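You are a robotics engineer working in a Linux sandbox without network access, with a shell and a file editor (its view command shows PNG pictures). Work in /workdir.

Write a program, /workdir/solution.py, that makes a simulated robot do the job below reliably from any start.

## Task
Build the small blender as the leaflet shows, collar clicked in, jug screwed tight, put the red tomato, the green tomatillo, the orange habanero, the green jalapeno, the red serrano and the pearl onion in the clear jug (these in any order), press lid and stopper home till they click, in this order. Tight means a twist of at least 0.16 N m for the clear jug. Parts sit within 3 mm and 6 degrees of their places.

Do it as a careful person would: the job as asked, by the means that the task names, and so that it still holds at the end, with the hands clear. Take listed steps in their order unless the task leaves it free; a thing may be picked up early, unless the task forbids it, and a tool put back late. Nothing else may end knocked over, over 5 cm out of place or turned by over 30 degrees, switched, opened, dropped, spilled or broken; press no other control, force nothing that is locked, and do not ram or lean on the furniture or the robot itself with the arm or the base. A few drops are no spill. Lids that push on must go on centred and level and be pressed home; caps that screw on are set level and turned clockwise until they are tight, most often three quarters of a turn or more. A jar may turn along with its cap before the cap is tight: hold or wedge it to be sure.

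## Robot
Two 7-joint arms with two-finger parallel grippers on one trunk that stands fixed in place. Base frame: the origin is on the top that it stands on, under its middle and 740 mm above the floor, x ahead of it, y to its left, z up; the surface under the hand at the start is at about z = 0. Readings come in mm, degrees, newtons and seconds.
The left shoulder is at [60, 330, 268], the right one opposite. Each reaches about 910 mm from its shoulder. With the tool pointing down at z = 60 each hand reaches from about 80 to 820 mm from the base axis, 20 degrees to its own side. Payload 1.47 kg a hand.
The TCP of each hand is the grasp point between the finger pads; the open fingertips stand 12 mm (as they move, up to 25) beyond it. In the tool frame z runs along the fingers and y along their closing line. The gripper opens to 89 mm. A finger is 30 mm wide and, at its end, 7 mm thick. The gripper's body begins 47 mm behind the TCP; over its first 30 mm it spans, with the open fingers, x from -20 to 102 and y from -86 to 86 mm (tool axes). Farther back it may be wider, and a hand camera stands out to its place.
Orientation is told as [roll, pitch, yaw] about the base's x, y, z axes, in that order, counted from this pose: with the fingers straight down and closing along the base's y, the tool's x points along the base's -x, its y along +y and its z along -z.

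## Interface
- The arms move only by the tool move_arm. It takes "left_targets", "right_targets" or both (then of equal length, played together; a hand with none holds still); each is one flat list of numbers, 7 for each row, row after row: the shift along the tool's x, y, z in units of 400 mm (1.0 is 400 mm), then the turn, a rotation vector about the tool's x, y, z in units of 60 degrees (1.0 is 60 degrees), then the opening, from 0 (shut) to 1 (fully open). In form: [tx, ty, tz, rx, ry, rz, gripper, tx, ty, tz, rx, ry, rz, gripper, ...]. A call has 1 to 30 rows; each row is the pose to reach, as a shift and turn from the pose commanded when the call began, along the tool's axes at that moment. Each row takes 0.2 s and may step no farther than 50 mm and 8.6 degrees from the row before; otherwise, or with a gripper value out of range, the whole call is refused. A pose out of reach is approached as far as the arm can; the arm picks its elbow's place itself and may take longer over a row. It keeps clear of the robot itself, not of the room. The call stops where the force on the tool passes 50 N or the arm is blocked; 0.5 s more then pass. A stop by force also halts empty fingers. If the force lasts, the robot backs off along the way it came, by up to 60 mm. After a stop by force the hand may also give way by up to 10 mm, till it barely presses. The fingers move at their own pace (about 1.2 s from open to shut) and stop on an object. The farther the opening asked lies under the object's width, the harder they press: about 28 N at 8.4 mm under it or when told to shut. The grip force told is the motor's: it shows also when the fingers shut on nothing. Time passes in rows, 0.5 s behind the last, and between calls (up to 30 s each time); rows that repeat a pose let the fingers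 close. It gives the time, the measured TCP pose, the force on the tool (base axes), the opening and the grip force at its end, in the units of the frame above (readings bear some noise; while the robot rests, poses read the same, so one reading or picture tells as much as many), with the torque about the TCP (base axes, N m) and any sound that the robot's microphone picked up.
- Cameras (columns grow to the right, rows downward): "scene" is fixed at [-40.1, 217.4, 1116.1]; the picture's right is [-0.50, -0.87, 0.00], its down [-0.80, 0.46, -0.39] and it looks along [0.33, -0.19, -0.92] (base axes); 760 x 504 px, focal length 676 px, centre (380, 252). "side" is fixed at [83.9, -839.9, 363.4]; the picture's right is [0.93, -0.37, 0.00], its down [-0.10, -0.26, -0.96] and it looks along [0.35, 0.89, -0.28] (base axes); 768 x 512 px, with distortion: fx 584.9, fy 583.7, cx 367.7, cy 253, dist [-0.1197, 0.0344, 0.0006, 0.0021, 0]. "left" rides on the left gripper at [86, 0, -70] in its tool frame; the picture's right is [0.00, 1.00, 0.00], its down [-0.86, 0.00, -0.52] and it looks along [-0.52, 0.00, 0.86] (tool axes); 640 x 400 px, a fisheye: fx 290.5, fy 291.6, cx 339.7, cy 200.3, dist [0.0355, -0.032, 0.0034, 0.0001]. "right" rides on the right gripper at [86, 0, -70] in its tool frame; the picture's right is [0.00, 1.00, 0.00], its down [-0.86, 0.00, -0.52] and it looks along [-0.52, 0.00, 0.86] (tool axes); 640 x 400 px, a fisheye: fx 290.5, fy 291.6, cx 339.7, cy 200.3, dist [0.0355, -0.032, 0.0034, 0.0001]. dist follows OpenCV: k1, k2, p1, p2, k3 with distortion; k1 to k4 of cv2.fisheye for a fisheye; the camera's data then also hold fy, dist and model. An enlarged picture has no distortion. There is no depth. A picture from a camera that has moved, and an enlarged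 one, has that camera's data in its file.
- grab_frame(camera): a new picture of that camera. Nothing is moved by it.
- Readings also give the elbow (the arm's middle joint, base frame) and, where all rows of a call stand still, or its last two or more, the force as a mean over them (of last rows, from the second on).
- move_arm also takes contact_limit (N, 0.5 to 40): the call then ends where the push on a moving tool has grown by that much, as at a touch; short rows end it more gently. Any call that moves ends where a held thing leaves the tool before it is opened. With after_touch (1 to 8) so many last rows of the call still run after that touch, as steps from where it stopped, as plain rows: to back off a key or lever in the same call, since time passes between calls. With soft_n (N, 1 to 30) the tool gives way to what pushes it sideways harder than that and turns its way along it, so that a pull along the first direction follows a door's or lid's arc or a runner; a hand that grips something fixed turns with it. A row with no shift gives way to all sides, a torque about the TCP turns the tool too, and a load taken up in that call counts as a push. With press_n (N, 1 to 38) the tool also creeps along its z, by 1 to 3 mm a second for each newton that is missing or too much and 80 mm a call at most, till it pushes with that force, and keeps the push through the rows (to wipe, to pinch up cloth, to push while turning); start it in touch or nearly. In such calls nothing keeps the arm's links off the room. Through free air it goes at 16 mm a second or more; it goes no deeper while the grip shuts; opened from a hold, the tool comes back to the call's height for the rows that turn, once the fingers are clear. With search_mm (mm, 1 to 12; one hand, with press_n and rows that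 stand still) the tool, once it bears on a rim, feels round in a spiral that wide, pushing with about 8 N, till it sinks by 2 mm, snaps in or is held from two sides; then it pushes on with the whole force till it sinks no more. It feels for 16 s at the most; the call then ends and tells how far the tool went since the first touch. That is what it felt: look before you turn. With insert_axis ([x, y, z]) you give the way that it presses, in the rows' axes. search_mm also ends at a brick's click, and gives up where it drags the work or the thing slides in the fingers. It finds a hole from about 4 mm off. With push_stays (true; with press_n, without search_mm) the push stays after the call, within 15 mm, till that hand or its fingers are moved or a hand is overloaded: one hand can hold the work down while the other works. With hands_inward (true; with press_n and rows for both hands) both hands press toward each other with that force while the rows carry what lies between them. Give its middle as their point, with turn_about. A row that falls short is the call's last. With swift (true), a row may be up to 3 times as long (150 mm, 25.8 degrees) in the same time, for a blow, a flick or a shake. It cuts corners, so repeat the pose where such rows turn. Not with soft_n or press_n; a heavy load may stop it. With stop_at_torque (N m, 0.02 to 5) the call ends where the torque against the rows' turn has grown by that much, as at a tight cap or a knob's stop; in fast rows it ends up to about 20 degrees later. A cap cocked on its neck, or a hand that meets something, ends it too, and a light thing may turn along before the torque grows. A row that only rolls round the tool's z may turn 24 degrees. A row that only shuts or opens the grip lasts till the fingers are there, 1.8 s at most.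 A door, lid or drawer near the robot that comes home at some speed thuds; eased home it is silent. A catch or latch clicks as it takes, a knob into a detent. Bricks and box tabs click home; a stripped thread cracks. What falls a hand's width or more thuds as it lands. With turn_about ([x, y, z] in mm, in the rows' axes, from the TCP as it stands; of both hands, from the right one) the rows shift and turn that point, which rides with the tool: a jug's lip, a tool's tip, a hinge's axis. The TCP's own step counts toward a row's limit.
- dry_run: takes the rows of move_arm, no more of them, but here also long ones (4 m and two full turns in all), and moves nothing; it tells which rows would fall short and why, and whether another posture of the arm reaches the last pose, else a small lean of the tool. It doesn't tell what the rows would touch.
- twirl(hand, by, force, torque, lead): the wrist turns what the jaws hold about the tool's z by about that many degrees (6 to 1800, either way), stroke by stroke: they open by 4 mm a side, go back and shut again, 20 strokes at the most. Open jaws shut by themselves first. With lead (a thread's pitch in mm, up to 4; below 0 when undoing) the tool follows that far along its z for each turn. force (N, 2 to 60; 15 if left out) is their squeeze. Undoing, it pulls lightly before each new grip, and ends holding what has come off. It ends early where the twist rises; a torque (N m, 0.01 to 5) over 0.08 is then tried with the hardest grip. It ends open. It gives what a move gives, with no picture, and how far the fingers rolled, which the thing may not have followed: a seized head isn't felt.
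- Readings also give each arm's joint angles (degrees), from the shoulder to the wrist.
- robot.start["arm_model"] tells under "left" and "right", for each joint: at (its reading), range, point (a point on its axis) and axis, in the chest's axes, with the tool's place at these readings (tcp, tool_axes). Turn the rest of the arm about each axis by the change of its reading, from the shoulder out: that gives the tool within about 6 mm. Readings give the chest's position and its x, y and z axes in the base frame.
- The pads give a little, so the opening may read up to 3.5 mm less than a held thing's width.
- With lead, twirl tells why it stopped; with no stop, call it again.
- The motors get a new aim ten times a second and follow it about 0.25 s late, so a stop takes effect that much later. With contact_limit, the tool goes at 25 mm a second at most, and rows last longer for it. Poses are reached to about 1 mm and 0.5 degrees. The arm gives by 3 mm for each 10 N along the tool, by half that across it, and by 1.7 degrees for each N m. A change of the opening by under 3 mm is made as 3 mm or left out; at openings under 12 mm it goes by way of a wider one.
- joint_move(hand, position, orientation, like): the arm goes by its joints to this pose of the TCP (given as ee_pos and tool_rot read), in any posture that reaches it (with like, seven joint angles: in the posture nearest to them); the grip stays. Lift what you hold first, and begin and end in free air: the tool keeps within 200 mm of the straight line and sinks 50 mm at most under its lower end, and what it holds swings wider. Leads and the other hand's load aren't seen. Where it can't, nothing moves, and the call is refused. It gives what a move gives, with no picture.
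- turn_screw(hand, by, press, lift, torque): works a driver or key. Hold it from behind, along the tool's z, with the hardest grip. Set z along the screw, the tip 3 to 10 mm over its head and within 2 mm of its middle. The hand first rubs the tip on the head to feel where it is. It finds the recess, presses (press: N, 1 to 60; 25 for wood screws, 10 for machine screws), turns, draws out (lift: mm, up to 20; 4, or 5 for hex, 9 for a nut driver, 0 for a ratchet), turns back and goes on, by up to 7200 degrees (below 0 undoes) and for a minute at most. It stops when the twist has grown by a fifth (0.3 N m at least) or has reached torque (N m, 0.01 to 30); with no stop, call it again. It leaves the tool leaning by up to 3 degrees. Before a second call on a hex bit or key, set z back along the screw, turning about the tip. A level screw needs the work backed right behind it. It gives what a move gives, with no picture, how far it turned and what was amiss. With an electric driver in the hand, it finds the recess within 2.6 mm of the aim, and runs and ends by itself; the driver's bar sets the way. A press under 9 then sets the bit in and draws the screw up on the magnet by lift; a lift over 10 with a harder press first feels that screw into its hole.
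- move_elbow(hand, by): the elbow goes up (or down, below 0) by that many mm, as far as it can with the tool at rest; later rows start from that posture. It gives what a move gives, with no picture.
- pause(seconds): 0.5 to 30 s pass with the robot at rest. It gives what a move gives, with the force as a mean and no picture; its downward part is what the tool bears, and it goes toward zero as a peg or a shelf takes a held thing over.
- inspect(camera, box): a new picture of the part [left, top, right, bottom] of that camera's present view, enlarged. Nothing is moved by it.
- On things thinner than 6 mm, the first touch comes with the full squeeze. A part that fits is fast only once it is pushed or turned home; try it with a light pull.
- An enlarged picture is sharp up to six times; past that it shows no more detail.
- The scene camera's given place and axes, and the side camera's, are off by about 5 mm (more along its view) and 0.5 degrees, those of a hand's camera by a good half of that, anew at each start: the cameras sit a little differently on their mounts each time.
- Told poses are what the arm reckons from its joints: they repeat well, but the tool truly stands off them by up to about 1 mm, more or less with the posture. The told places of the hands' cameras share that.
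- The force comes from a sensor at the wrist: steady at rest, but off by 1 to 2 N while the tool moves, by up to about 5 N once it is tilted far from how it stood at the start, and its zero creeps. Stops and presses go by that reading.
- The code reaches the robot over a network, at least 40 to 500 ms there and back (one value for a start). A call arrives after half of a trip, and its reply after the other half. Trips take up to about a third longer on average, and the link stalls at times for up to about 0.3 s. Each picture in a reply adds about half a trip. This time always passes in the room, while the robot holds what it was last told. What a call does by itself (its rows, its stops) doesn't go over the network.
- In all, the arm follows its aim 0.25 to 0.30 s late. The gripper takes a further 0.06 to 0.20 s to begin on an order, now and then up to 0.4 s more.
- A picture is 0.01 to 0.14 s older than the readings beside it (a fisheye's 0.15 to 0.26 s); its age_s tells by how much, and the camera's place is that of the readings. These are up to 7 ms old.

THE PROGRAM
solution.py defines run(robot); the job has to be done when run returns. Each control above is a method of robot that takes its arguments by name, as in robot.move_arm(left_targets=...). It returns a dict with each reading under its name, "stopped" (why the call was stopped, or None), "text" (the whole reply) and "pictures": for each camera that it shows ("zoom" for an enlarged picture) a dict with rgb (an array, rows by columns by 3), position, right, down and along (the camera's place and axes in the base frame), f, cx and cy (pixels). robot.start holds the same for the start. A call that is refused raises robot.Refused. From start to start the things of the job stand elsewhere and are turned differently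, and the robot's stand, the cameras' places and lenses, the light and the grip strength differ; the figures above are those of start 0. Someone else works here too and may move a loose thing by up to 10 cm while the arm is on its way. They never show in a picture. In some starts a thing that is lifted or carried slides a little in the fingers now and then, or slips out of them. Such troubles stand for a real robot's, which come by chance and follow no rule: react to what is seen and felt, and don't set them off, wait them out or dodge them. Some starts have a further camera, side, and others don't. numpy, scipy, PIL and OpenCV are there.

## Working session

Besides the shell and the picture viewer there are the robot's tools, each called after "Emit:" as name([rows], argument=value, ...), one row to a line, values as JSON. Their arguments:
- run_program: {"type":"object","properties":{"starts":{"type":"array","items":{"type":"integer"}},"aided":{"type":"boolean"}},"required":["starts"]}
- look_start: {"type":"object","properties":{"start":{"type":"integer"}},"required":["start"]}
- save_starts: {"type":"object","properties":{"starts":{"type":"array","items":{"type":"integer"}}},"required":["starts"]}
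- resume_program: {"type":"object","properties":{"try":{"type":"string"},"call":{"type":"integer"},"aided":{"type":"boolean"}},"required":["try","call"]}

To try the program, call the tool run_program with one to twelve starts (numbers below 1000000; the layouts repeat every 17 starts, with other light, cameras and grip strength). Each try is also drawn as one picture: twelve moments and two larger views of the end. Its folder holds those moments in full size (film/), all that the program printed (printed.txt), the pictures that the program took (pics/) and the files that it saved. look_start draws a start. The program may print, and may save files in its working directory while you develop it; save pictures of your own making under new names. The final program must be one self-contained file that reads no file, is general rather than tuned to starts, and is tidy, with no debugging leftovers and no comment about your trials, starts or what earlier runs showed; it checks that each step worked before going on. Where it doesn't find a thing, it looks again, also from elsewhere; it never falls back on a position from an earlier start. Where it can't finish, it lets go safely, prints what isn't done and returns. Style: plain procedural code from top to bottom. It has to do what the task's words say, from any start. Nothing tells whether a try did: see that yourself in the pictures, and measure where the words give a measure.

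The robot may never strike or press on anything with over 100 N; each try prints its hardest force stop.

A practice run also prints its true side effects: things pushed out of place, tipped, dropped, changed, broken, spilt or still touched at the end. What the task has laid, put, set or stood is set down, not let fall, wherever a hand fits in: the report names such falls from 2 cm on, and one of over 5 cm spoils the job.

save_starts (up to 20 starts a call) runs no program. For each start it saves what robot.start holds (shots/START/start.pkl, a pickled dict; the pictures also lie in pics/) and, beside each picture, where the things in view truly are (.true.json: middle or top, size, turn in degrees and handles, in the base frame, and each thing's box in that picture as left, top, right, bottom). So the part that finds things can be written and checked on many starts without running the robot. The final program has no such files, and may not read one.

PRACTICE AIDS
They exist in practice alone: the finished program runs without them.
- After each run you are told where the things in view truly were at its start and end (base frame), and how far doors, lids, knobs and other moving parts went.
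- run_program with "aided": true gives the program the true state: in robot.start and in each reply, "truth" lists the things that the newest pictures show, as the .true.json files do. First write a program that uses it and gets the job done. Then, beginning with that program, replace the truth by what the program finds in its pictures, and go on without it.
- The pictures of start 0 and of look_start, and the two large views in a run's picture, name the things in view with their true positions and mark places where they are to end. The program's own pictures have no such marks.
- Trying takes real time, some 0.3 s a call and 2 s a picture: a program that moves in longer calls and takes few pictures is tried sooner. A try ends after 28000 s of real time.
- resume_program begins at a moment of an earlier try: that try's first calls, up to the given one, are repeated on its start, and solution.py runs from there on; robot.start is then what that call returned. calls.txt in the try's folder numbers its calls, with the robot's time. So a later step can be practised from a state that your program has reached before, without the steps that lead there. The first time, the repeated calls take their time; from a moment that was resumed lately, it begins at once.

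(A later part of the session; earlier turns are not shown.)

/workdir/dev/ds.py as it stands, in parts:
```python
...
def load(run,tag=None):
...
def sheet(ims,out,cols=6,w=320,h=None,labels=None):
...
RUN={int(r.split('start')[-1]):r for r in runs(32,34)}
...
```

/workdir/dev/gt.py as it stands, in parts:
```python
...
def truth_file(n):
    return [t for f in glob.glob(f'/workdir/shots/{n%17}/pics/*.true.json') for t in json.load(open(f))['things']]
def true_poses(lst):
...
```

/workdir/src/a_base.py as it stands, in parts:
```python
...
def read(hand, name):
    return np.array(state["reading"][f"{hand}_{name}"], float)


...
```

```bash
cd /workdir && cat dev/lib0.py; for f in e12 e15 e17 e20 e22 e23 t2; do echo "#### $f"; cat dev/$f.py; done
```

```text
import time, pickle, os
import numpy as np, cv2
from scipy.spatial.transform import Rotation as Rot
np.set_printoptions(precision=2, suppress=True, linewidth=200)
R0=np.diag([-1.,1,-1])
S={'r':None,'robot':None,'open':{'left':1.0,'right':1.0}}
def init(robot):
    S['robot']=robot; S['r']=robot.start
    for h in ('left','right'):
        if h+'_grip_width' in robot.start:
            S['open'][h]=min(1,robot.start[h+'_grip_width']/88.8) if robot.start[h+'_grasp_force']<5 else 0
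def pose(h):
    r=S['r']
    return np.array(r[h+'_ee_pos'],float), Rot.from_euler('xyz',r[h+'_tool_rot'],degrees=True).as_matrix()@R0
def rz(a): return Rot.from_euler('z',a,degrees=True).as_matrix()
def rot(axis,a): return Rot.from_rotvec(np.array(axis,float)/np.linalg.norm(axis)*np.radians(a)).as_matrix()
def down(yaw=0,pitch=0): return rz(yaw)@rot([0,1,0],pitch)@R0
def call(name,**k):
    r=getattr(S['robot'],name)(**k)
    if 'left_ee_pos' in r:
        S['r']=r
        std=('ee_pos','tool_rot','contact_force','ft_torque','grip_width','grasp_force','joint angles','elbow','mean force')
        for l in r['text'].split('\n'):
            if not l.startswith(tuple(h+'_'+x for h in ('left','right') for x in std)+('chest','time_s','left joints','right joints','stopped in')): print('   >>',name,l[:300])
    return r
def brief(h,tag=''):
    r=S['r']
    extra=[l for l in r['text'].split('\n') if not l.startswith(('left_','right_','chest','time_s','left joints','right joints','stopped in'))]
    print(f"{tag} t={r['time_s']} {h} p={r[h+'_ee_pos']} r={r[h+'_tool_rot']} F={r[h+'_contact_force']} T={r[h+'_ft_torque']} w={r[h+'_grip_width']} g={r[h+'_grasp_force']} stop={(r['stopped'] or '')[:90]}")
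def move(h,p=None,R=None,g=None,step=40,turn=7,hold=0,**k):
    p0,Q=pose(h)
    p=p0 if p is None else np.array(p,float); R=Q if R is None else R
    if g is not None: S['open'][h]=g
    d=Q.T@(p-p0); w=Rot.from_matrix(Q.T@R).as_rotvec(degrees=True)
    n=int(max(1,np.ceil(np.linalg.norm(d)/step),np.ceil(np.linalg.norm(w)/turn)))
    if n+hold>30:
        f=0.5
        move(h,p0+f*(p-p0),Q@Rot.from_rotvec(f*w,degrees=True).as_matrix(),g,step,turn,0,**k)
        if S['r']['stopped']: return S['r']
        return move(h,p,R,g,step,turn,hold,**k)
    rows=[]
    for i in list(range(1,n+1))+[n]*hold:
        rows+=list(d*i/n/400)+list(w*i/n/60)+[S['open'][h]]
    return call('move_arm',**{h+'_targets':[float(x) for x in rows]},**k)
def grip(h,mm):
    S['open'][h]=float(np.clip(mm/88.8,0,1))
    return call('move_arm',**{h+'_targets':[0,0,0,0,0,0,S['open'][h]]})
def truth(r=None):
    r=r or S['r']
    t=r.get('truth')
    return {x['name']:x for x in (t['things'] if isinstance(t,dict) else t)} if t else {}
def project(c,P):
    P=np.asarray(P,float)-c['position']
    x,y,z=P@c['right'],P@c['down'],P@c['along']
    f,fy=c['f'],c.get('fy',c['f'])
    if c.get('model')=='fisheye':
        r=np.hypot(x,y)+1e-9; t=np.arctan2(r,z); k=c['dist']
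        s=t*(1+k[0]*t**2+k[1]*t**4+k[2]*t**6+k[3]*t**8)/r
        x,y=x*s,y*s
    else:
        x,y=x/z,y/z
        if c.get('model')=='radial':
            k=c['dist']; r2=x*x+y*y; s=1+k[0]*r2+k[1]*r2**2+k[4]*r2**3
            x,y=x*s+2*k[2]*x*y+k[3]*(r2+2*x*x),y*s+k[2]*(r2+2*y*y)+2*k[3]*x*y
    return np.stack([c['cx']+f*x,c['cy']+fy*y],-1)
def frame(cam):
    r=call('grab_frame',camera=cam)
    return r['pictures'][cam],r
def zoom(cam,c,P,rad):
    P=np.array(P,float)
    uv=project(c,np.array([P+rad*(a*c['right']+b*c['down']) for a in(-1,1) for b in (-1,1)]))
    H,W=c['rgb'].shape[:2]
    box=[max(0,uv[:,0].min()),max(0,uv[:,1].min()),min(W,uv[:,0].max()),min(H,uv[:,1].max())]
    r=call('inspect',camera=cam,box=[int(round(b)) for b in box])
    return r['pictures']['zoom']
def tip(w): return 12+np.sqrt(55**2-(35.465-(88.8-w)/2)**2)-42.04
def fk(model,q):
    R=np.eye(3); t=np.zeros(3); pts=[]; axes=[]
    for a0,p,ax,a in zip(model['at'],model['point'],model['axis'],q):
        p=np.array(p); ax=np.array(ax)/np.linalg.norm(ax)
        pts.append(R@p+t); axes.append(R@ax)
        Q=Rot.from_rotvec(ax*np.radians(a-a0)).as_matrix()
        t=t+R@(p-Q@p); R=R@Q
    off=np.array([0,0,268.])
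    return R@np.array(model['tcp'])+t+off, R@np.array(model['tool_axes']).T, np.array(pts)+off, np.array(axes)
def rpy(R): return [float(a) for a in Rot.from_matrix(R@R0).as_euler('xyz',degrees=True)]
SH={'left':np.array([60,330,268.]),'right':np.array([60,-330,268.])}
def wrap(a): return (a+180)%360-180
def azim(h,p): return np.degrees(np.arctan2(p[1]-SH[h][1],p[0]-SH[h][0]))
def follow(h,poses,g=None,**k):
    if g is not None: S['open'][h]=g
    i=0
    while i<len(poses):
        p0,Q=pose(h); rows=[]
        for p,R in poses[i:i+30]:
            w=Rot.from_matrix(Q.T@R).as_rotvec(degrees=True)
            if np.linalg.norm(w)>160: break
            rows+=list(Q.T@(p-p0)/400)+list(w/60)+[S['open'][h]]; i+=1
        r=call('move_arm',**{h+'_targets':[float(x) for x in rows]},**k)
        if r['stopped']: return r
    return r
def ypr(h):
    p,R=pose(h); y=R[:,1]
    yaw=np.degrees(np.arctan2(-y[0],y[1])); Q=rz(-yaw)@R@R0
    return yaw,np.degrees(np.arctan2(Q[0,2],Q[0,0]))
def travel(h,p,yaw,pitch=0,g=None):
    p=np.array(p,float); p0,R=pose(h); y0,pi0=ypr(h)
    a0,a1=azim(h,p0),azim(h,p)
    r0,r1=np.linalg.norm((p0-SH[h])[:2]),np.linalg.norm((p-SH[h])[:2])
    s0=wrap(y0-a0-180); j7=S['r'][h+'_joint angles'][6]*(1 if h=='right' else -1)
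    if abs(s0)>120 and s0*j7>0: s0-=360*np.sign(s0)
    s1=wrap(yaw-a1-180)
    n=int(max(1,np.ceil(max(np.linalg.norm([r1-r0,max(r0,r1)*np.radians(a1-a0),p[2]-p0[2]])/40,np.hypot(s1+a1-s0-a0,pitch-pi0)/7))))
    P=[]
    for t in np.arange(1,n+1)/n:
        a=a0+t*(a1-a0); r=r0+t*(r1-r0)
        P.append((np.array([SH[h][0]+r*np.cos(np.radians(a)),SH[h][1]+r*np.sin(np.radians(a)),p0[2]+t*(p[2]-p0[2])]),down(a+180+s0+t*(s1-s0),pi0+t*(pitch-pi0))))
    return follow(h,P,g)
def shift(h,d,**k): return move(h,pose(h)[0]+np.array(d,float),**k)
def still(h,n,**k): return call('move_arm',**{h+'_targets':[0,0,0,0,0,0,S['open'][h]]*n},**k)
def near_yaw(h,p,yaw,per): 
    c=azim(h,p)+180
    return c+(yaw-c+per/2)%per-per/2
def tr(*names):
    T=truth()
    for n in names:
        if n in T: print('   TRUE',n,T[n]['centre'],T[n]['yaw'],T[n]['tilt'],T[n]['foot_top_z'])
        else: print('   TRUE',n,'-')
def hzoom(h,P,rad):
    p,R=pose(h)
    c=dict(position=p+R@[86,0,-70],right=R[:,1],down=R@[-.856,0,-.517],along=R@[-.517,0,.856],f=290.5,fy=291.6,cx=339.7,cy=200.3,dist=[0.0355,-0.032,0.0034,0.0001],model='fisheye',rgb=np.zeros((400,640,3)))
    return zoom(h,c,P,rad)

def start_of(n): return pickle.load(open(f'/workdir/shots/{n}/start.pkl','rb'))
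def truth0(n):
    import json,glob
    return {t['name']:t for f in glob.glob(f'/workdir/shots/{n}/pics/*.true.json') for t in json.load(open(f))['things']}
def force(h): return np.array(S['r'].get(h+'_mean force',S['r'][h+'_contact_force']))
def press(h,forces,name=None,gain=0.3,**k):
    for f in forces:
        F=force(h); d=np.array([F[0],F[1],0])*gain; Q=pose(h)[1]
        r=call('move_arm',**{h+'_targets':(list(map(float,Q.T@d/400))+[0,0,0,S['open'][h]])*4},press_n=f,**k); brief(h,f'press{f}')
        if name: tr(name)
        if 'snap' in str(r.get('heard')) or 'click' in str(r.get('heard')): return True
def unload(h):
    for i in range(6):
        F=force(h)
        if np.linalg.norm(F)<2: break
        shift(h,F*[0.25,0.25,0.35],step=3,hold=2); brief(h,'unload')
def settle(h,p,R=None,tol=0.35,step=10):
    p=np.array(p,float)
    for i in range(4):
        move(h,p,R,step=step,hold=1)
        if np.linalg.norm(pose(h)[0]-p)<tol: break
def unit(v): v=np.array(v,float); return v/np.linalg.norm(v)
def jug_true():
    from scipy.optimize import least_squares
    T=truth(); j=T['clear jug']; c=np.array(j['centre']); k=np.array(T['mini jug top']['centre'])
    best=None
    for a0 in range(0,360,60):
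        Ri=rz(a0)@rot([1,0,0],j['tilt']+1)
        def res(w):
            R=Rot.from_rotvec(w).as_matrix()@Ri
            return np.r_[R@[23.5,0,42.5]-(c-k), wrap(np.degrees(np.arctan2(R[1,0],R[0,0]))-j['yaw']), np.degrees(np.arccos(np.clip(R[2,2],-1,1)))-j['tilt'], (np.abs(R[2])@[152,105,149]-np.diff(j['foot_top_z'])[0])]
        s=least_squares(res,np.zeros(3))
        if best is None or s.cost<best[0]: best=(s.cost,Rot.from_rotvec(s.x).as_matrix()@Ri)
    R=best[1]
    return ((c-R@[23.5,0,74.5])+(k-R@[0,0,32]))/2,R
def jrep(h,tag):
    try:
        b,R=jug_true(); p,Q=pose(h)
        print(tag,'jug foot',b,'axis',R[:,2],'yaw',truth()['clear jug']['yaw'],'tilt',truth()['clear jug']['tilt'],'| in tool',Q.T@(b-p),Q.T@R[:,2])
    except KeyError as e: print(tag,'no truth',e)
    brief(h,tag)
def jug_true(Ri=None):
    from scipy.optimize import least_squares
    T=truth(); j=T['clear jug']; c=np.array(j['centre'])
    if Ri is None: Ri=rz(j['yaw']+2)@rot([1,0,0],85)@rz(-25)
    def res(w):
        R=Rot.from_rotvec(w).as_matrix()@Ri
        return np.r_[w*3, wrap(np.degrees(np.arctan2(R[1,0],R[0,0]))-j['yaw']), np.degrees(np.arccos(np.clip(R[2,2],-1,1)))-j['tilt'], (np.abs(R[2])@[152,105,149]-np.diff(j['foot_top_z'])[0])]
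    s=least_squares(res,np.zeros(3)); R=Rot.from_rotvec(s.x).as_matrix()@Ri
    return c-R@[22.7,0,75],R
def jrep(h,tag):
    try:
        p,Q=pose(h)
        b,R=jug_true(Q@S['jin'] if S.get('jin') is not None else None)
        print(tag,'jug foot',b,'axis',R[:,2],'yaw',truth()['clear jug']['yaw'],'tilt',truth()['clear jug']['tilt'],'| in tool',Q.T@(b-p),Q.T@R[:,2])
    except KeyError as e: print(tag,'no truth',e); b=R=None
    brief(h,tag)
    return b,R
def orbit(h,C,by,step=5,dz=0,hold=0,**k):
    p,Q=pose(h); n=int(np.ceil(abs(by)/step)); rows=[]
    for i in list(range(1,n+1))+[n]*hold:
        rows+=list(Q.T@[0,0,dz*i/n]/400)+list(Q.T@[0,0,by*i/n]/60)+[S['open'][h]]
    if 'press_n' in k: k['insert_axis']=[float(x) for x in Q.T@[0,0,-1]]
    return call('move_arm',**{h+'_targets':[float(x) for x in rows]},turn_about=[float(x) for x in Q.T@(np.array(C)-p)],**k)
def axtq(h,C):
    r=S['r']; return (np.array(r[h+'_ft_torque'])+np.cross((pose(h)[0]-C)/1000,r[h+'_contact_force']))
def turnm(ax,a):
    x,y,z=ax; c,s=np.cos(a),np.sin(a); t=1-c
    return np.array([[c+x*x*t,x*y*t-z*s,x*z*t+y*s],[x*y*t+z*s,c+y*y*t,y*z*t-x*s],[x*z*t-y*s,y*z*t+x*s,c+z*z*t]])
ARM={}
def load_arms(st):
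    for h in ('left','right'):
        m=st['arm_model'][h]; p,R,pts,ax=fk(m,np.zeros(7)); ARM[h]=dict(p=p,R=R,pts=pts,ax=ax,rng=np.array(m['range']))
def fkq(h,q):
    m=ARM[h]; R=np.eye(3); t=np.zeros(3); pts=np.empty((7,3)); axes=np.empty((7,3))
    for i in range(7):
        p=m['pts'][i]; pts[i]=R@p+t; axes[i]=R@m['ax'][i]
        R=R@turnm(m['ax'][i],np.radians(q[i])); t=pts[i]-R@p
    return R@m['p']+t,R@m['R'],pts,axes
def ik(h,p,R,q,pull=0.0,n=40):
    q=np.array(q,float); lo,hi=ARM[h]['rng'].T
    for it in range(n):
        p0,R0_,pts,ax=fkq(h,q)
        e=np.r_[p-p0,Rot.from_matrix(R@R0_.T).as_rotvec()*200]
        err=np.linalg.norm(e)
        if err<0.3 and (not pull or it>12): break
        J=np.vstack([np.cross(ax,p0-pts).T,ax.T*200])
        Ji=J.T@np.linalg.inv(J@J.T+np.eye(6)*100)
        dq=Ji@(e*min(1,150/max(err,1e-9)))
        if pull and it<n-10: dq+=(np.eye(7)-np.linalg.pinv(J)@J)@np.radians(-q*[0,0,1,0,0.3,0,0.1])*pull
        q=np.clip(q+np.degrees(dq),lo+4,hi-4)
    return q,err
def seed(h,p,R):
    s=1 if h=='right' else -1; a=azim(h,p); yaw=np.degrees(np.arctan2(-R[0,1],R[1,1]))
    return np.array([s*a,10,0,100,0,70,np.clip(s*wrap(a+180-yaw),-160,160)])
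def joints(h): return np.array(S['r'][h+'_joint angles'])
def jmove(h,p,R,q=None):
    p=np.array(p,float)
    if q is None: q,err=ik(h,p,R,seed(h,p,R),0.3); print('ik',q,err)
    r=call('joint_move',hand=h,position=[float(x) for x in p],orientation=rpy(R),like=[float(x) for x in q]); brief(h,'jmove'); print('   q',joints(h))
    return r
def gentle(h,w,goal=3.0):
    for i in range(14):
        S['open'][h]=w/88.8
        call('move_arm',**{h+'_targets':[0,0,0,0,0,0,(w+3.4)/88.8,0,0,0,0,0,0,w/88.8]})
        f=S['r'][h+'_grasp_force']; print(f'   gentle {w:.1f} w={S["r"][h+"_grip_width"]} f={f} t={S["r"]["time_s"]}')
        if f>=goal: return True
        w-=1.5 if f<0.7 else max(0.4,(goal+1-f)/2.8)
#### e12
def run(robot):
    init(robot); T=truth0(1); h='left'; side=start_of(1)['pictures']['side']
    M=np.array([401.6,-173,103])
    shift(h,[0,0,30])
    def rep(tag):
        t=truth()['red gasket']; print(tag,'g',S['r']['left_grasp_force'],'w',S['r']['left_grip_width'],t['centre'],t['tilt'],t['foot_top_z'],pose(h)[0],force(h))
    # inside
    C=np.array(truth()['red gasket']['centre']); grip(h,2)
    settle(h,[C[0],C[1],22+tip(2)],tol=0.7); shift(h,[0,0,-9],step=1.5,contact_limit=1.5); rep('in touch')
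    for w in (8,12,16): grip(h,w); rep('in open')
    shift(h,[0,0,12],step=3); rep('in lift'); hzoom(h,pose(h)[0]-[0,0,20],35); zoom('side',side,C+[0,0,10],35)
    shift(h,[0,0,-9],step=3); grip(h,2); rep('in rel'); shift(h,[0,0,20])
    # wall
    th=28; R=down(95,th); rho=3
    corner=np.array([-12*np.sign((R@[-1,0,0])[2]*-1),0,tip(6)-rho])
    off=R@corner-[0,0,rho]
    C=np.array(truth()['red gasket']['centre']); y=R[:,1]; x=np.cross(y,[0,0,1]); x*=np.sign(x@off*0+x@(R@[corner[0],0,0]))
    P=C+y*21+x*3; P[2]=16
    print(off,P)
    move(h,P-off+[0,0,15],R,g=14/88.8); settle(h,P-off+[0,0,5],R,tol=0.6); shift(h,[0,0,-5],step=1.5,contact_limit=1.5); rep('w low'); print((pose(h)[0]+off))
    zoom('side',side,C+[0,0,10],35); hzoom(h,C,35)
    grip(h,0); rep('w grip'); shift(h,[0,0,12],step=3); rep('w lift'); hzoom(h,C+[0,0,12],35); zoom('side',side,C+[0,0,10],35)
    shift(h,[0,0,140]); rep('w up'); p,R=pose(h); o=R.T@(np.array(truth()['red gasket']['centre'])-p); print('in tool',o)
    R=down(120,th)
    travel(h,M+[0,0,60]-R@o,120,th); settle(h,M+[0,0,27]-R@o,R); rep('above'); hzoom(h,M+[0,0,15],40)
    shift(h,[0,0,-18],step=2,contact_limit=1.5); rep('touch'); zoom('side',side,M+[0,0,15],45)
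    shift(h,[0,0,2]); grip(h,11); rep('open'); shift(h,[0,0,50]); hzoom(h,M,45); rep('end'); tr('steel rotor')
#### e15
def run(robot):
    init(robot); h='left'; side=start_of(1)['pictures']['side']
    M=np.array([401.6,-173,103])
    shift(h,[0,0,80]); frame('scene'); still(h,1)
    b,J=jug_true(); a=J[:,2]; print(b,J)
    u=unit(np.cross(a,[0,0,1])); u*=-np.sign(u@J[:,0]); t=unit(np.cross(u,a)); t*=np.sign(t[2])
    ta=np.radians(6.5); w=a*np.cos(ta)+u*np.sin(ta); n=u*np.cos(ta)-a*np.sin(ta)
    be=np.radians(45); z=-w*np.cos(be)-t*np.sin(be); x=-w*np.sin(be)+t*np.cos(be); R=np.array([x,np.cross(z,x),z]).T
    P=b+a*149+u*48-w*4+t*1
    print(P,rpy(R))
    travel(h,P-z*70+[0,0,110],np.degrees(np.arctan2(-R[0,1],R[1,1])),0,g=36/88.8); brief(h)
    move(h,P-z*70,R); jrep(h,'pre'); frame('left'); frame('side')
    move(h,P,R,contact_limit=3,step=10); jrep(h,'in')
    frame('left'); zoom('side',side,P,120)
    grip(h,0); b,J=jrep(h,'grip'); S['jin']=pose(h)[1].T@J; frame('left'); zoom('side',side,P,120)
    shift(h,[0,0,30],step=8,hold=2); jrep(h,'lift')
    shift(h,[0,0,150],step=20,hold=2); jrep(h,'lift'); frame('left')
    b,J=jrep(h,'x'); ax=np.cross(J[:,2],[0,0,1]); Q=rot(ax,np.degrees(np.arccos(J[2,2])))
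    move(h,None,Q@pose(h)[1],turn=5,hold=2); jrep(h,'upright'); frame('left'); frame('side')
#### e17
def run(robot):
    init(robot); h='left'; side=start_of(1)['pictures']['side']
    M=np.array([401.6,-173,103])
    p,Q=pose(h); S['jin']=Q.T@rz(-47); S['open'][h]=0
    c=p.copy(); s=0
    for k in range(8):
        p,Q=pose(h); rows=[]
        for i in range(12):
            s+=1; r=0.5+s/12*0.6; a=s*np.pi/6
            d=np.r_[c[:2]+r*np.array([np.cos(a),np.sin(a)])-p[:2],0]
            rows+=list(Q.T@d/400)+[0,0,0,0]
        call('move_arm',left_targets=[float(x) for x in rows],press_n=2,insert_axis=[float(x) for x in Q.T@[0,0,-1]]); jrep(h,f'sp{r:.1f}')
        if pose(h)[0][2]<c[2]-3: break
    zoom('side',side,M+[0,0,25],55); tr('red gasket')
    for f in (2,4):
        Q=pose(h)[1]; still(h,6,press_n=f,insert_axis=[float(x) for x in Q.T@[0,0,-1]]); jrep(h,f'press{f}'); tr('red gasket')
    zoom('side',side,M+[0,0,25],55)
#### e20
def run(robot):
    init(robot); h='left'; side=start_of(1)['pictures']['side']; load_arms(start_of(1))
    M=np.array([401.6,-173,112])
    p,Q=pose(h); S['jin']=Q.T@rz(-47); S['open'][h]=0
    print(joints(h),joints('right'))
    grip(h,30); still(h,5); jrep(h,'open')
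    shift(h,pose(h)[1]@[0,0,-70]); jrep(h,'away'); print(joints(h))
    shift(h,[0,0,80]); print(joints(h))
    jmove(h,[350,300,380],down(170))
    h='right'; az=azim(h,M); print(az)
    def pinch(phi,sg):
        u=rz(phi)@[1,0,0]; z=-(np.array([0,0,1])*np.cos(np.radians(5))+u*np.sin(np.radians(5))); x=sg*np.cross([0,0,1],u)
        return M+u*49.8+[0,0,145-2],np.array([x,np.cross(z,x),z]).T
    yaw=az+180+140; P,R=pinch(yaw+90,1); print(rpy(R),yaw)
    grip(h,30); jmove(h,P+[0,0,120],R); frame('right')
    settle(h,P,R,step=20); print(joints(h)); grip(h,0); brief(h,'grip'); tr('clear jug'); still(h,3); print('   tq',axtq(h,M),force(h))
    for i in range(14):
        r=orbit(h,M,-20,step=4,hold=2,press_n=2,soft_n=2,stop_at_torque=0.2); brief(h,f'turn{i}'); tr('clear jug','red gasket','teal motor unit'); print('   tq',axtq(h,M),joints(h))
        if r['stopped']: break
#### e22
def run(robot):
    init(robot); side=start_of(1)['pictures']['side']; load_arms(start_of(1)); T=truth0(1)
    h='right'; M=np.array([399,-169.3,112]); S['open'][h]=0
    grip(h,30); shift(h,[0,0,110]); az=azim(h,M); jmove(h,M+[0,0,230],down(az+180))
    for n in ('red tomato','green tomatillo','pearl onion','orange habanero','green jalapeno','red serrano'):
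        C=np.array(T[n]['centre']); w=T[n]['size'][1]
        yaw=near_yaw(h,C,T[n]['yaw'],180) if w<25 else azim(h,C)+180
        travel(h,C+[0,0,300],yaw,0,g=(w+14)/88.8); move(h,C+[0,0,70]); P=C.copy(); P[2]=max(8+2+tip(w),C[2]-8+tip(w)); move(h,P,step=15); brief(h,n)
        gentle(h,w+1.5)
        shift(h,[0,0,290]); brief(h,'up'); tr(n)
        travel(h,M+[0,0,200],az+180,0); move(h,M+[0,0,141.6-27+(42-w)*-0.2],step=20,hold=1)
        brief(h,'low'); tr(n); grip(h,w+4); still(h,4); brief(h,'rel'); tr(n); move(h,M+[0,0,200])
    zoom('side',side,M+[0,0,80],100); move(h,M+[0,0,230],down(az+180,28)); frame('right'); hzoom(h,M+[0,0,100],70)
#### e23
def run(robot):
    init(robot); side=start_of(1)['pictures']['side']; load_arms(start_of(1)); T=truth0(1)
    h='right'; M=np.array([399,-169.3,0]); az=azim(h,M)
    C=np.array(T['teal jug lid']['centre']); yaw=azim(h,C)+180
    travel(h,C+[0,0,300],yaw,0,g=64/88.8); move(h,C+[0,0,70]); settle(h,[C[0],C[1],30+tip(64)]); shift(h,[0,0,-14],step=2,contact_limit=2); brief(h,'lid touch'); print(pose(h)[0][2]-tip(64))
    shift(h,[0,0,tip(46)-tip(64)+0.7],hold=1); grip(h,0); brief(h,'lid grip'); zoom('side',side,C,70)
    shift(h,[0,0,290]); brief(h,'up'); tr('teal jug lid')
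    travel(h,M+[0,0,320],az+180,0); settle(h,M+[1.5,0,300]); tr('teal jug lid'); zoom('side',side,M+[0,0,260],70)
    shift(h,[0,0,-25],step=2,contact_limit=2); brief(h,'touch'); tr('teal jug lid')
    for f in (4,8,12,16,20,25,30,35):
        r=still(h,4,press_n=f,soft_n=2); brief(h,f'press{f}'); tr('teal jug lid')
        if r.get('heard'): break
    zoom('side',side,M+[0,0,260],70); unload(h); grip(h,62); shift(h,[0,0,50]); tr('teal jug lid','clear jug','black jug collar')
    C=np.array(T['black lid stopper']['centre']); yaw=azim(h,C)+180
    travel(h,C+[0,0,300],yaw,0,g=56/88.8); move(h,C+[0,0,70]); settle(h,[C[0],C[1],32-11+tip(38)]); grip(h,0); brief(h,'stopper grip');  zoom('side',side,C,50)
    shift(h,[0,0,290]); brief(h,'up'); tr('black lid stopper')
    travel(h,M+[0,0,340],az+180,0); settle(h,M+[1,0,315]); tr('black lid stopper'); zoom('side',side,M+[0,0,280],50)
    shift(h,[0,0,-25],step=2,contact_limit=2); brief(h,'touch'); tr('black lid stopper')
    for f in (4,8,12,16,20,25,30,35):
        r=still(h,4,press_n=f,soft_n=2); brief(h,f'press{f}'); tr('black lid stopper')
        if r.get('heard'): break
    zoom('side',side,M+[0,0,280],50); unload(h); grip(h,62); shift(h,[0,0,50]); tr('teal jug lid','clear jug','black lid stopper')
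#### t2
import sys,time,pickle; sys.path.insert(0,'/workdir/src'); sys.path.insert(0,'/workdir/dev')
from a_base import *; from gt import *
class R: start=pickle.load(open('/workdir/shots/1/start.pkl','rb'))
begin(R); np.set_printoptions(precision=0,suppress=True,linewidth=200)
def rim_grip(around,lean,flip):
    return turn(Z,around)@shift(48,0,149)@turn(Y,6.5)@shift(0,0,-4)@turn(X,lean)@downward(90+180*flip)
def opts(J):
    ops=[]
    for around in range(0,360,10):
        if abs(wrap(around))<35: continue
        for lean in (-55,-45,-35,35,45,55):
            for flip in (0,1):
                G=rim_grip(around,lean,flip); g=J@G
                if g[2,2]>-0.35: continue
                top=G[2,0]>0
                pre=g@shift(0,0,-50)
                for h in HANDS:
                    ops.append(option(h,[above(h,pre),shift(0,0,80)@pre,pre,g],36,((abs(lean)-45)/10)**2,ar=around,lean=lean,top=top))
    return ops
rng=np.random.default_rng(0)
for s in range(17):
    T=true_poses(truth_file(s)); things.clear(); things.update({k:v for k,v in T.items() if k in('motor','jug')})
    rk=rank(opts(T['jug']),['jug'])
    f=lambda ws:[(w['hand'][0],w['ar'],w['lean'],float(round(w['cost'],1))) for w in ws[:2]]
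    print(s,T['jug'][:3,3],'camtop',f([w for w in rk if w['top']]),'camlow',f([w for w in rk if not w['top']]))
    c=[]
    for k in range(12):
        a=rng.uniform(0,6.3); d=rng.uniform(40,100); J=shift(d*np.cos(a),d*np.sin(a),0)@T['jug']; things['jug']=J
        rk=rank(opts(J),['jug']); c.append([min([w['cost'] for w in rk if w['top']==t]+[99]) for t in (True,False)])
    print('     moved',np.array(c).T.tolist().__repr__() if 0 else np.array(c).T[0],np.array(c).T[1])
```

View /workdir/start0/pics/000_scene.png

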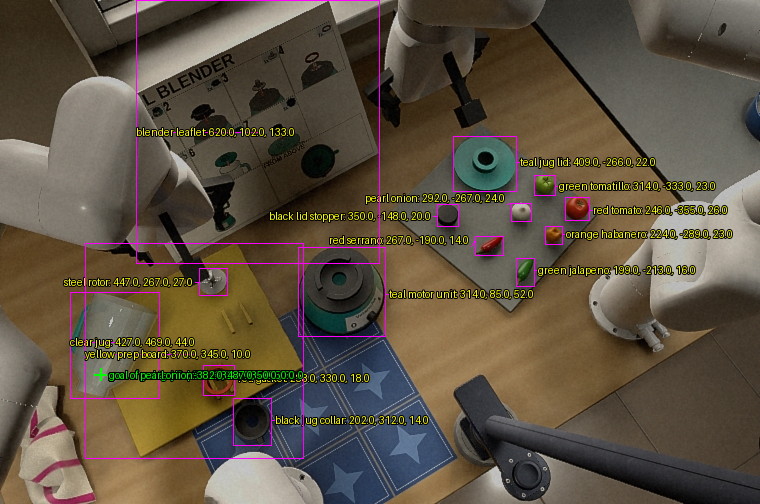

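```bash
cd /workdir && cat > /tmp/a.py <<'E'
exec(open('/workdir/dev/ds.py').read())
ims=[];lab=[]
for s in (0,3,6):
    for v in load(RUN[s],'survey'): ims.append(v['rgb']); lab.append(f"{s} {v['hand']}")
sheet(ims,'m1.png',3,640,400,lab)
for s in range(17):
    T=true_poses(truth_file(s))
    print(s,' '.join(f"{k[:4]}({T[k][0,3]:.0f},{T[k][1,3]:.0f},{T[k][2,3]:.0f})" for k in ('motor','collar','rotor','gasket','jug','lid','stopper','tomato','leaflet')))
E
python3 /tmp/a.py
```

```text
0 moto(317,86,0) coll(202,312,4) roto(447,267,8) gask(288,330,16) jug(360,509,47) lid(409,-266,8) stop(350,-148,8) toma(246,-355,8) leaf(620,102,0)
1 moto(401,-173,0) coll(203,32,0) roto(468,58,8) gask(295,72,16) jug(524,232,47) lid(214,-603,8) stop(339,-644,8) toma(264,-424,8) leaf(630,-158,0)
2 moto(322,-124,0) coll(417,61,8) roto(382,153,8) gask(224,132,16) jug(155,252,46) lid(389,-590,8) stop(382,-459,8) toma(204,-608,8) leaf(566,-129,0)Traceback (most recent call last):
  File "/tmp/a.py", line 8, in <module>
    print(s,' '.join(f"{k[:4]}({T[k][0,3]:.0f},{T[k][1,3]:.0f},{T[k][2,3]:.0f})" for k in ('motor','collar','rotor','gasket','jug','lid','stopper','tomato','leaflet')))
            ~~~~~~~~^^^^^^^^^^^^^^^^^^^^^^^^^^^^^^^^^^^^^^^^^^^^^^^^^^^^^^^^^^^^^^^^^^^^^^^^^^^^^^^^^^^^^^^^^^^^^^^^^^^^^^^^^^^^^^^^^^^^^^^^^^^^^^^^^^^^^^^^^^^^^^^^^^^
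  File "/tmp/a.py", line 8, in <genexpr>
    print(s,' '.join(f"{k[:4]}({T[k][0,3]:.0f},{T[k][1,3]:.0f},{T[k][2,3]:.0f})" for k in ('motor','collar','rotor','gasket','jug','lid','stopper','tomato','leaflet')))
                                ~^^^
KeyError: 'leaflet'
```

View /workdir/my/m1.png

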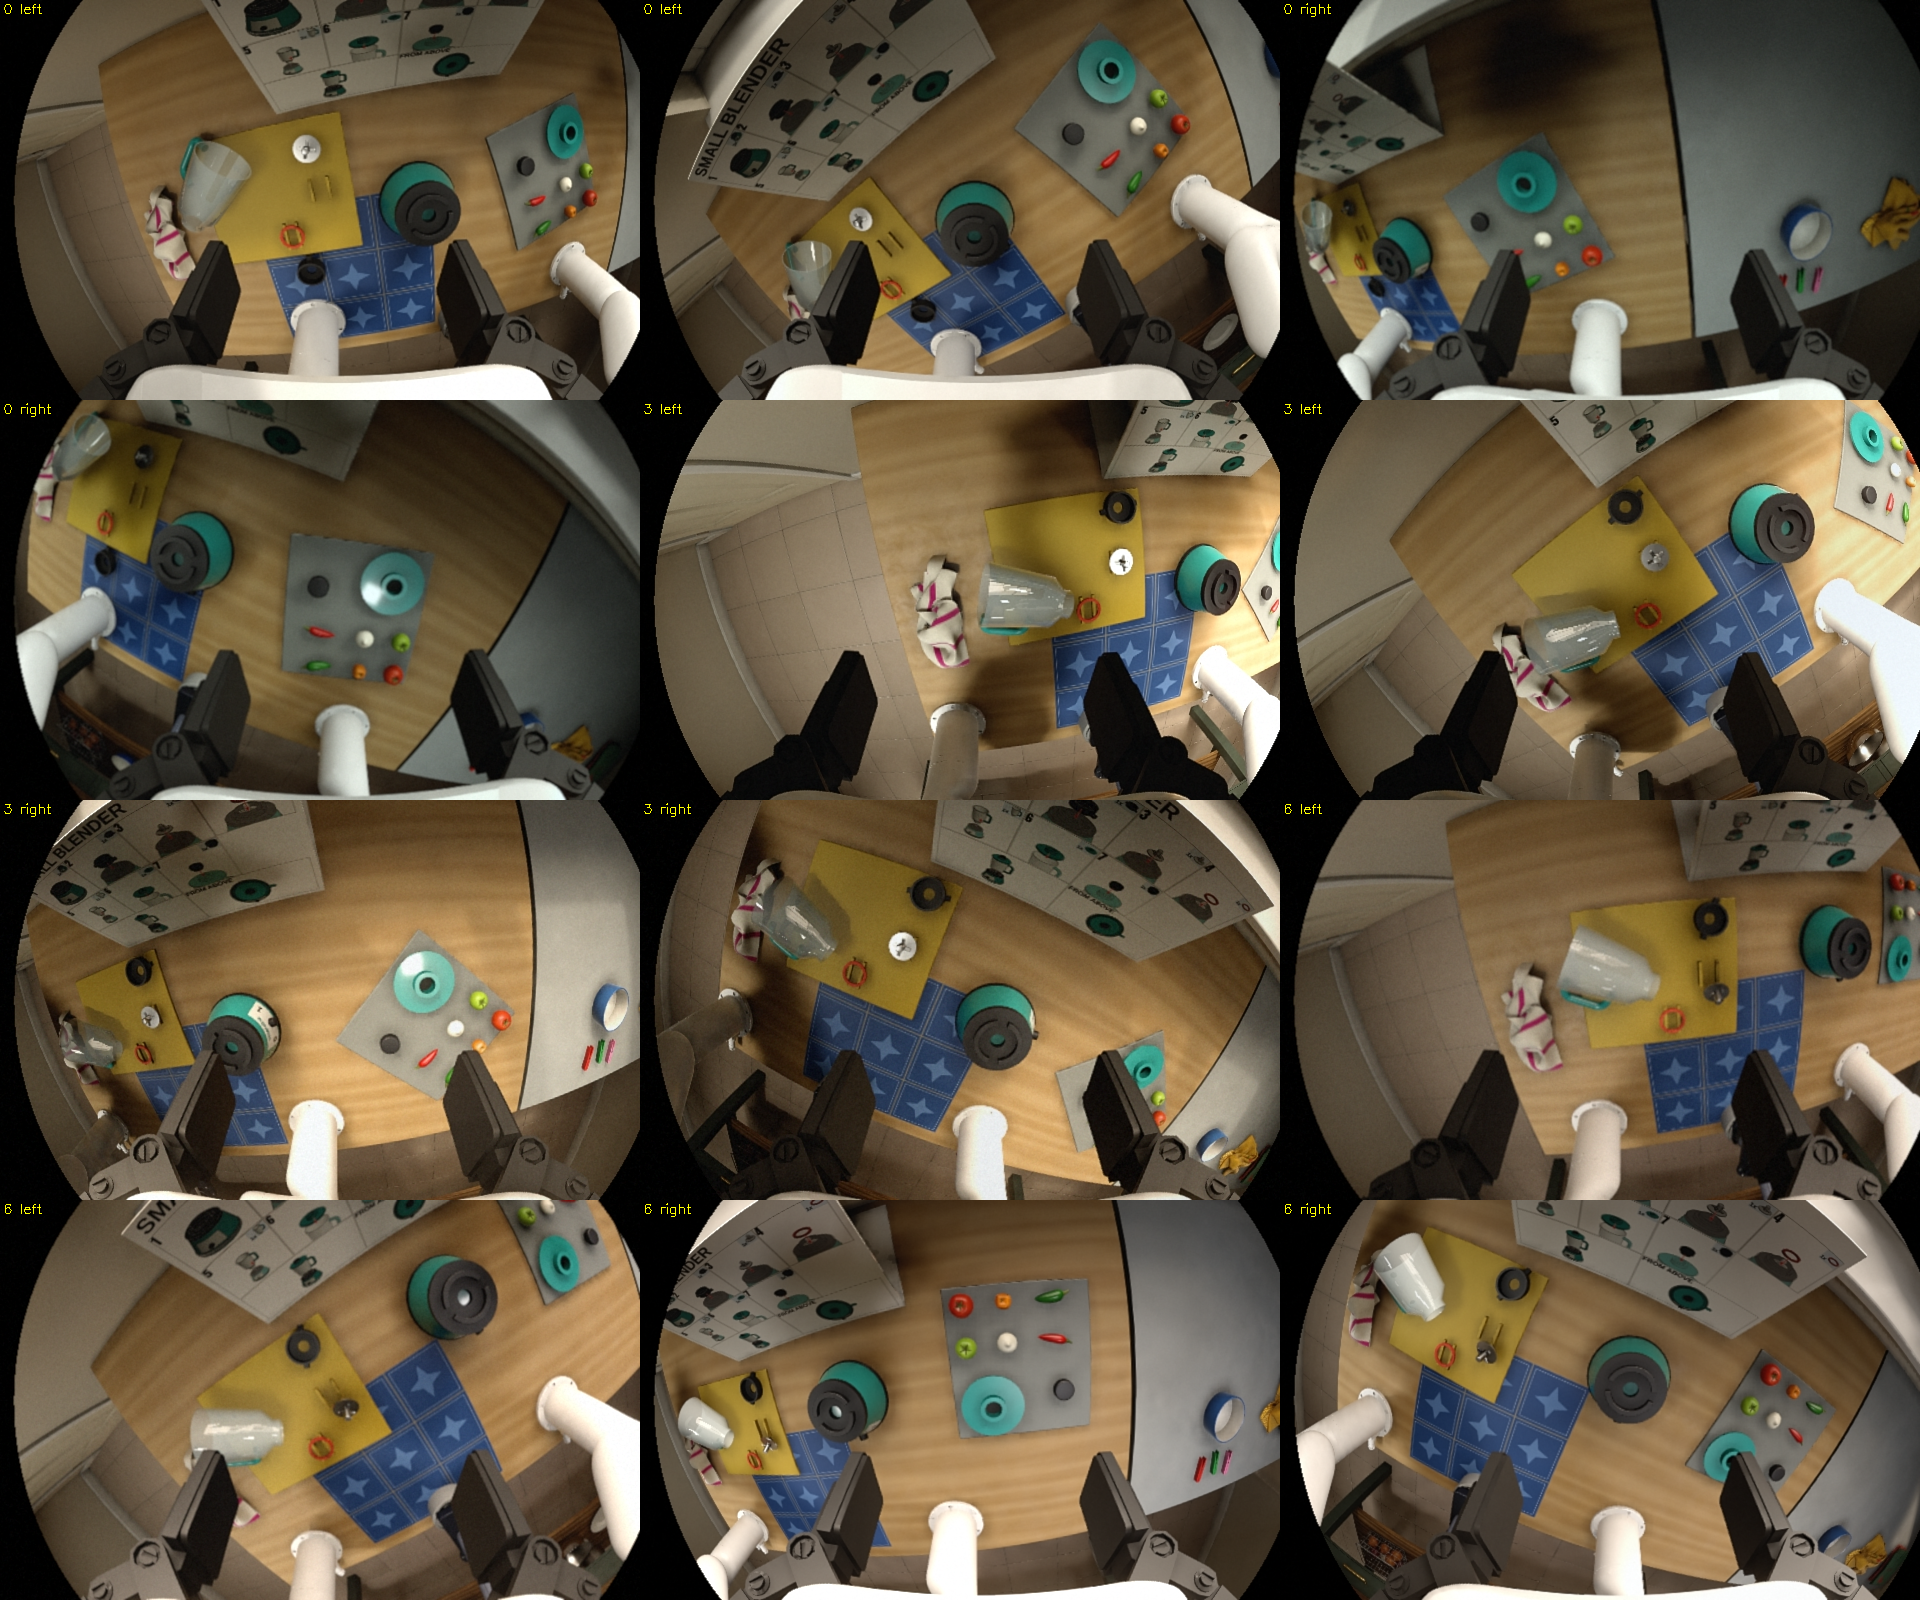

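```bash
cd /workdir && cat > /tmp/a.py <<'E'
exec(open('/workdir/dev/ds.py').read())
import json
for s in range(17):
    L=[t for t in truth_file(s) if 'leaflet' in t['name'] and 'centre' in t]
    if not L:
        L=[v['raw']['leaflet'] for v in load(RUN[s],'survey') if 'leaflet' in v['raw']]
    t=L[0]; print(s,{k:t[k] for k in t if k in('centre','size','yaw','tilt','foot_top_z')})
v=load(RUN[0],'look rotor')[0]; print(v['rgb'].shape,v['f'])
v=load(RUN[0],'hover rotor')[0]; print(v['rgb'].shape,v['f'])
print(truth_file(1)[0].keys())
ims=[];lab=[]
for s in (2,5,7,9,12,14):
    v=load(RUN[s],'survey')[1]; ims.append(v['rgb']); lab.append(f"{s} {v['hand']}")
sheet(ims,'m1.png',3,560,350,lab)
E
python3 /tmp/a.py
```

```text
0 {'centre': [620.0, 102.0, 133.0], 'size': [420.0, 193.0, 265.0], 'yaw': -88.0, 'tilt': 0, 'foot_top_z': [0.0, 265.0]}
1 {'centre': [630.0, -158.0, 133.0], 'size': [420.0, 193.0, 265.0], 'yaw': -90.0, 'tilt': 0, 'foot_top_z': [0.0, 265.0]}
2 {'centre': [566.0, -129.0, 133.0], 'size': [420.0, 193.0, 265.0], 'yaw': -91.0, 'tilt': 0, 'foot_top_z': [0.0, 265.0]}
3 {'centre': [629.0, -231.0, 133.0], 'size': [420.0, 193.0, 265.0], 'yaw': -89.0, 'tilt': 0, 'foot_top_z': [0.0, 265.0]}
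4 {'centre': [628.0, 102.0, 133.0], 'size': [420.0, 193.0, 265.0], 'yaw': -91.0, 'tilt': 0, 'foot_top_z': [0.0, 265.0]}
5 {'centre': [574.0, -159.0, 133.0], 'size': [420.0, 193.0, 265.0], 'yaw': -90.0, 'tilt': 0, 'foot_top_z': [0.0, 265.0]}
6 {'centre': [629.0, -124.0, 133.0], 'size': [420.0, 193.0, 265.0], 'yaw': -89.0, 'tilt': 0, 'foot_top_z': [0.0, 265.0]}
7 {'centre': [625.0, -120.0, 133.0], 'size': [420.0, 193.0, 265.0], 'yaw': -90.0, 'tilt': 0, 'foot_top_z': [0.0, 265.0]}
8 {'centre': [560.0, -163.0, 133.0], 'size': [420.0, 193.0, 265.0], 'yaw': -89.0, 'tilt': 0, 'foot_top_z': [0.0, 265.0]}
9 {'centre': [605.0, -240.0, 133.0], 'size': [420.0, 193.0, 265.0], 'yaw': -91.0, 'tilt': 0, 'foot_top_z': [0.0, 265.0]}
10 {'centre': [614.0, -122.0, 133.0], 'size': [420.0, 193.0, 265.0], 'yaw': -89.0, 'tilt': 0, 'foot_top_z': [0.0, 265.0]}
11 {'centre': [630.0, -230.0, 133.0], 'size': [420.0, 193.0, 265.0], 'yaw': -91.0, 'tilt': 0, 'foot_top_z': [0.0, 265.0]}
12 {'centre': [624.0, 63.0, 133.0], 'size': [420.0, 193.0, 265.0], 'yaw': -89.0, 'tilt': 0, 'foot_top_z': [0.0, 265.0]}
13 {'centre': [625.0, 30.0, 133.0], 'size': [420.0, 193.0, 265.0], 'yaw': -90.0, 'tilt': 0, 'foot_top_z': [0.0, 265.0]}
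14 {'centre': [625.0, 80.0, 133.0], 'size': [420.0, 193.0, 265.0], 'yaw': -90.0, 'tilt': 0, 'foot_top_z': [0.0, 265.0]}
15 {'centre': [617.0, 205.0, 133.0], 'size': [420.0, 193.0, 265.0], 'yaw': -89.0, 'tilt': 0, 'foot_top_z': [0.0, 265.0]}
16 {'centre': [620.0, -259.0, 133.0], 'size': [420.0, 193.0, 265.0], 'yaw': -88.0, 'tilt': 0, 'foot_top_z': [0.0, 265.0]}
(640, 640, 3) 951.8
(640, 640, 3) 1039.5
dict_keys(['name', 'centre', 'size', 'yaw', 'tilt', 'foot_top_z', 'box'])
```

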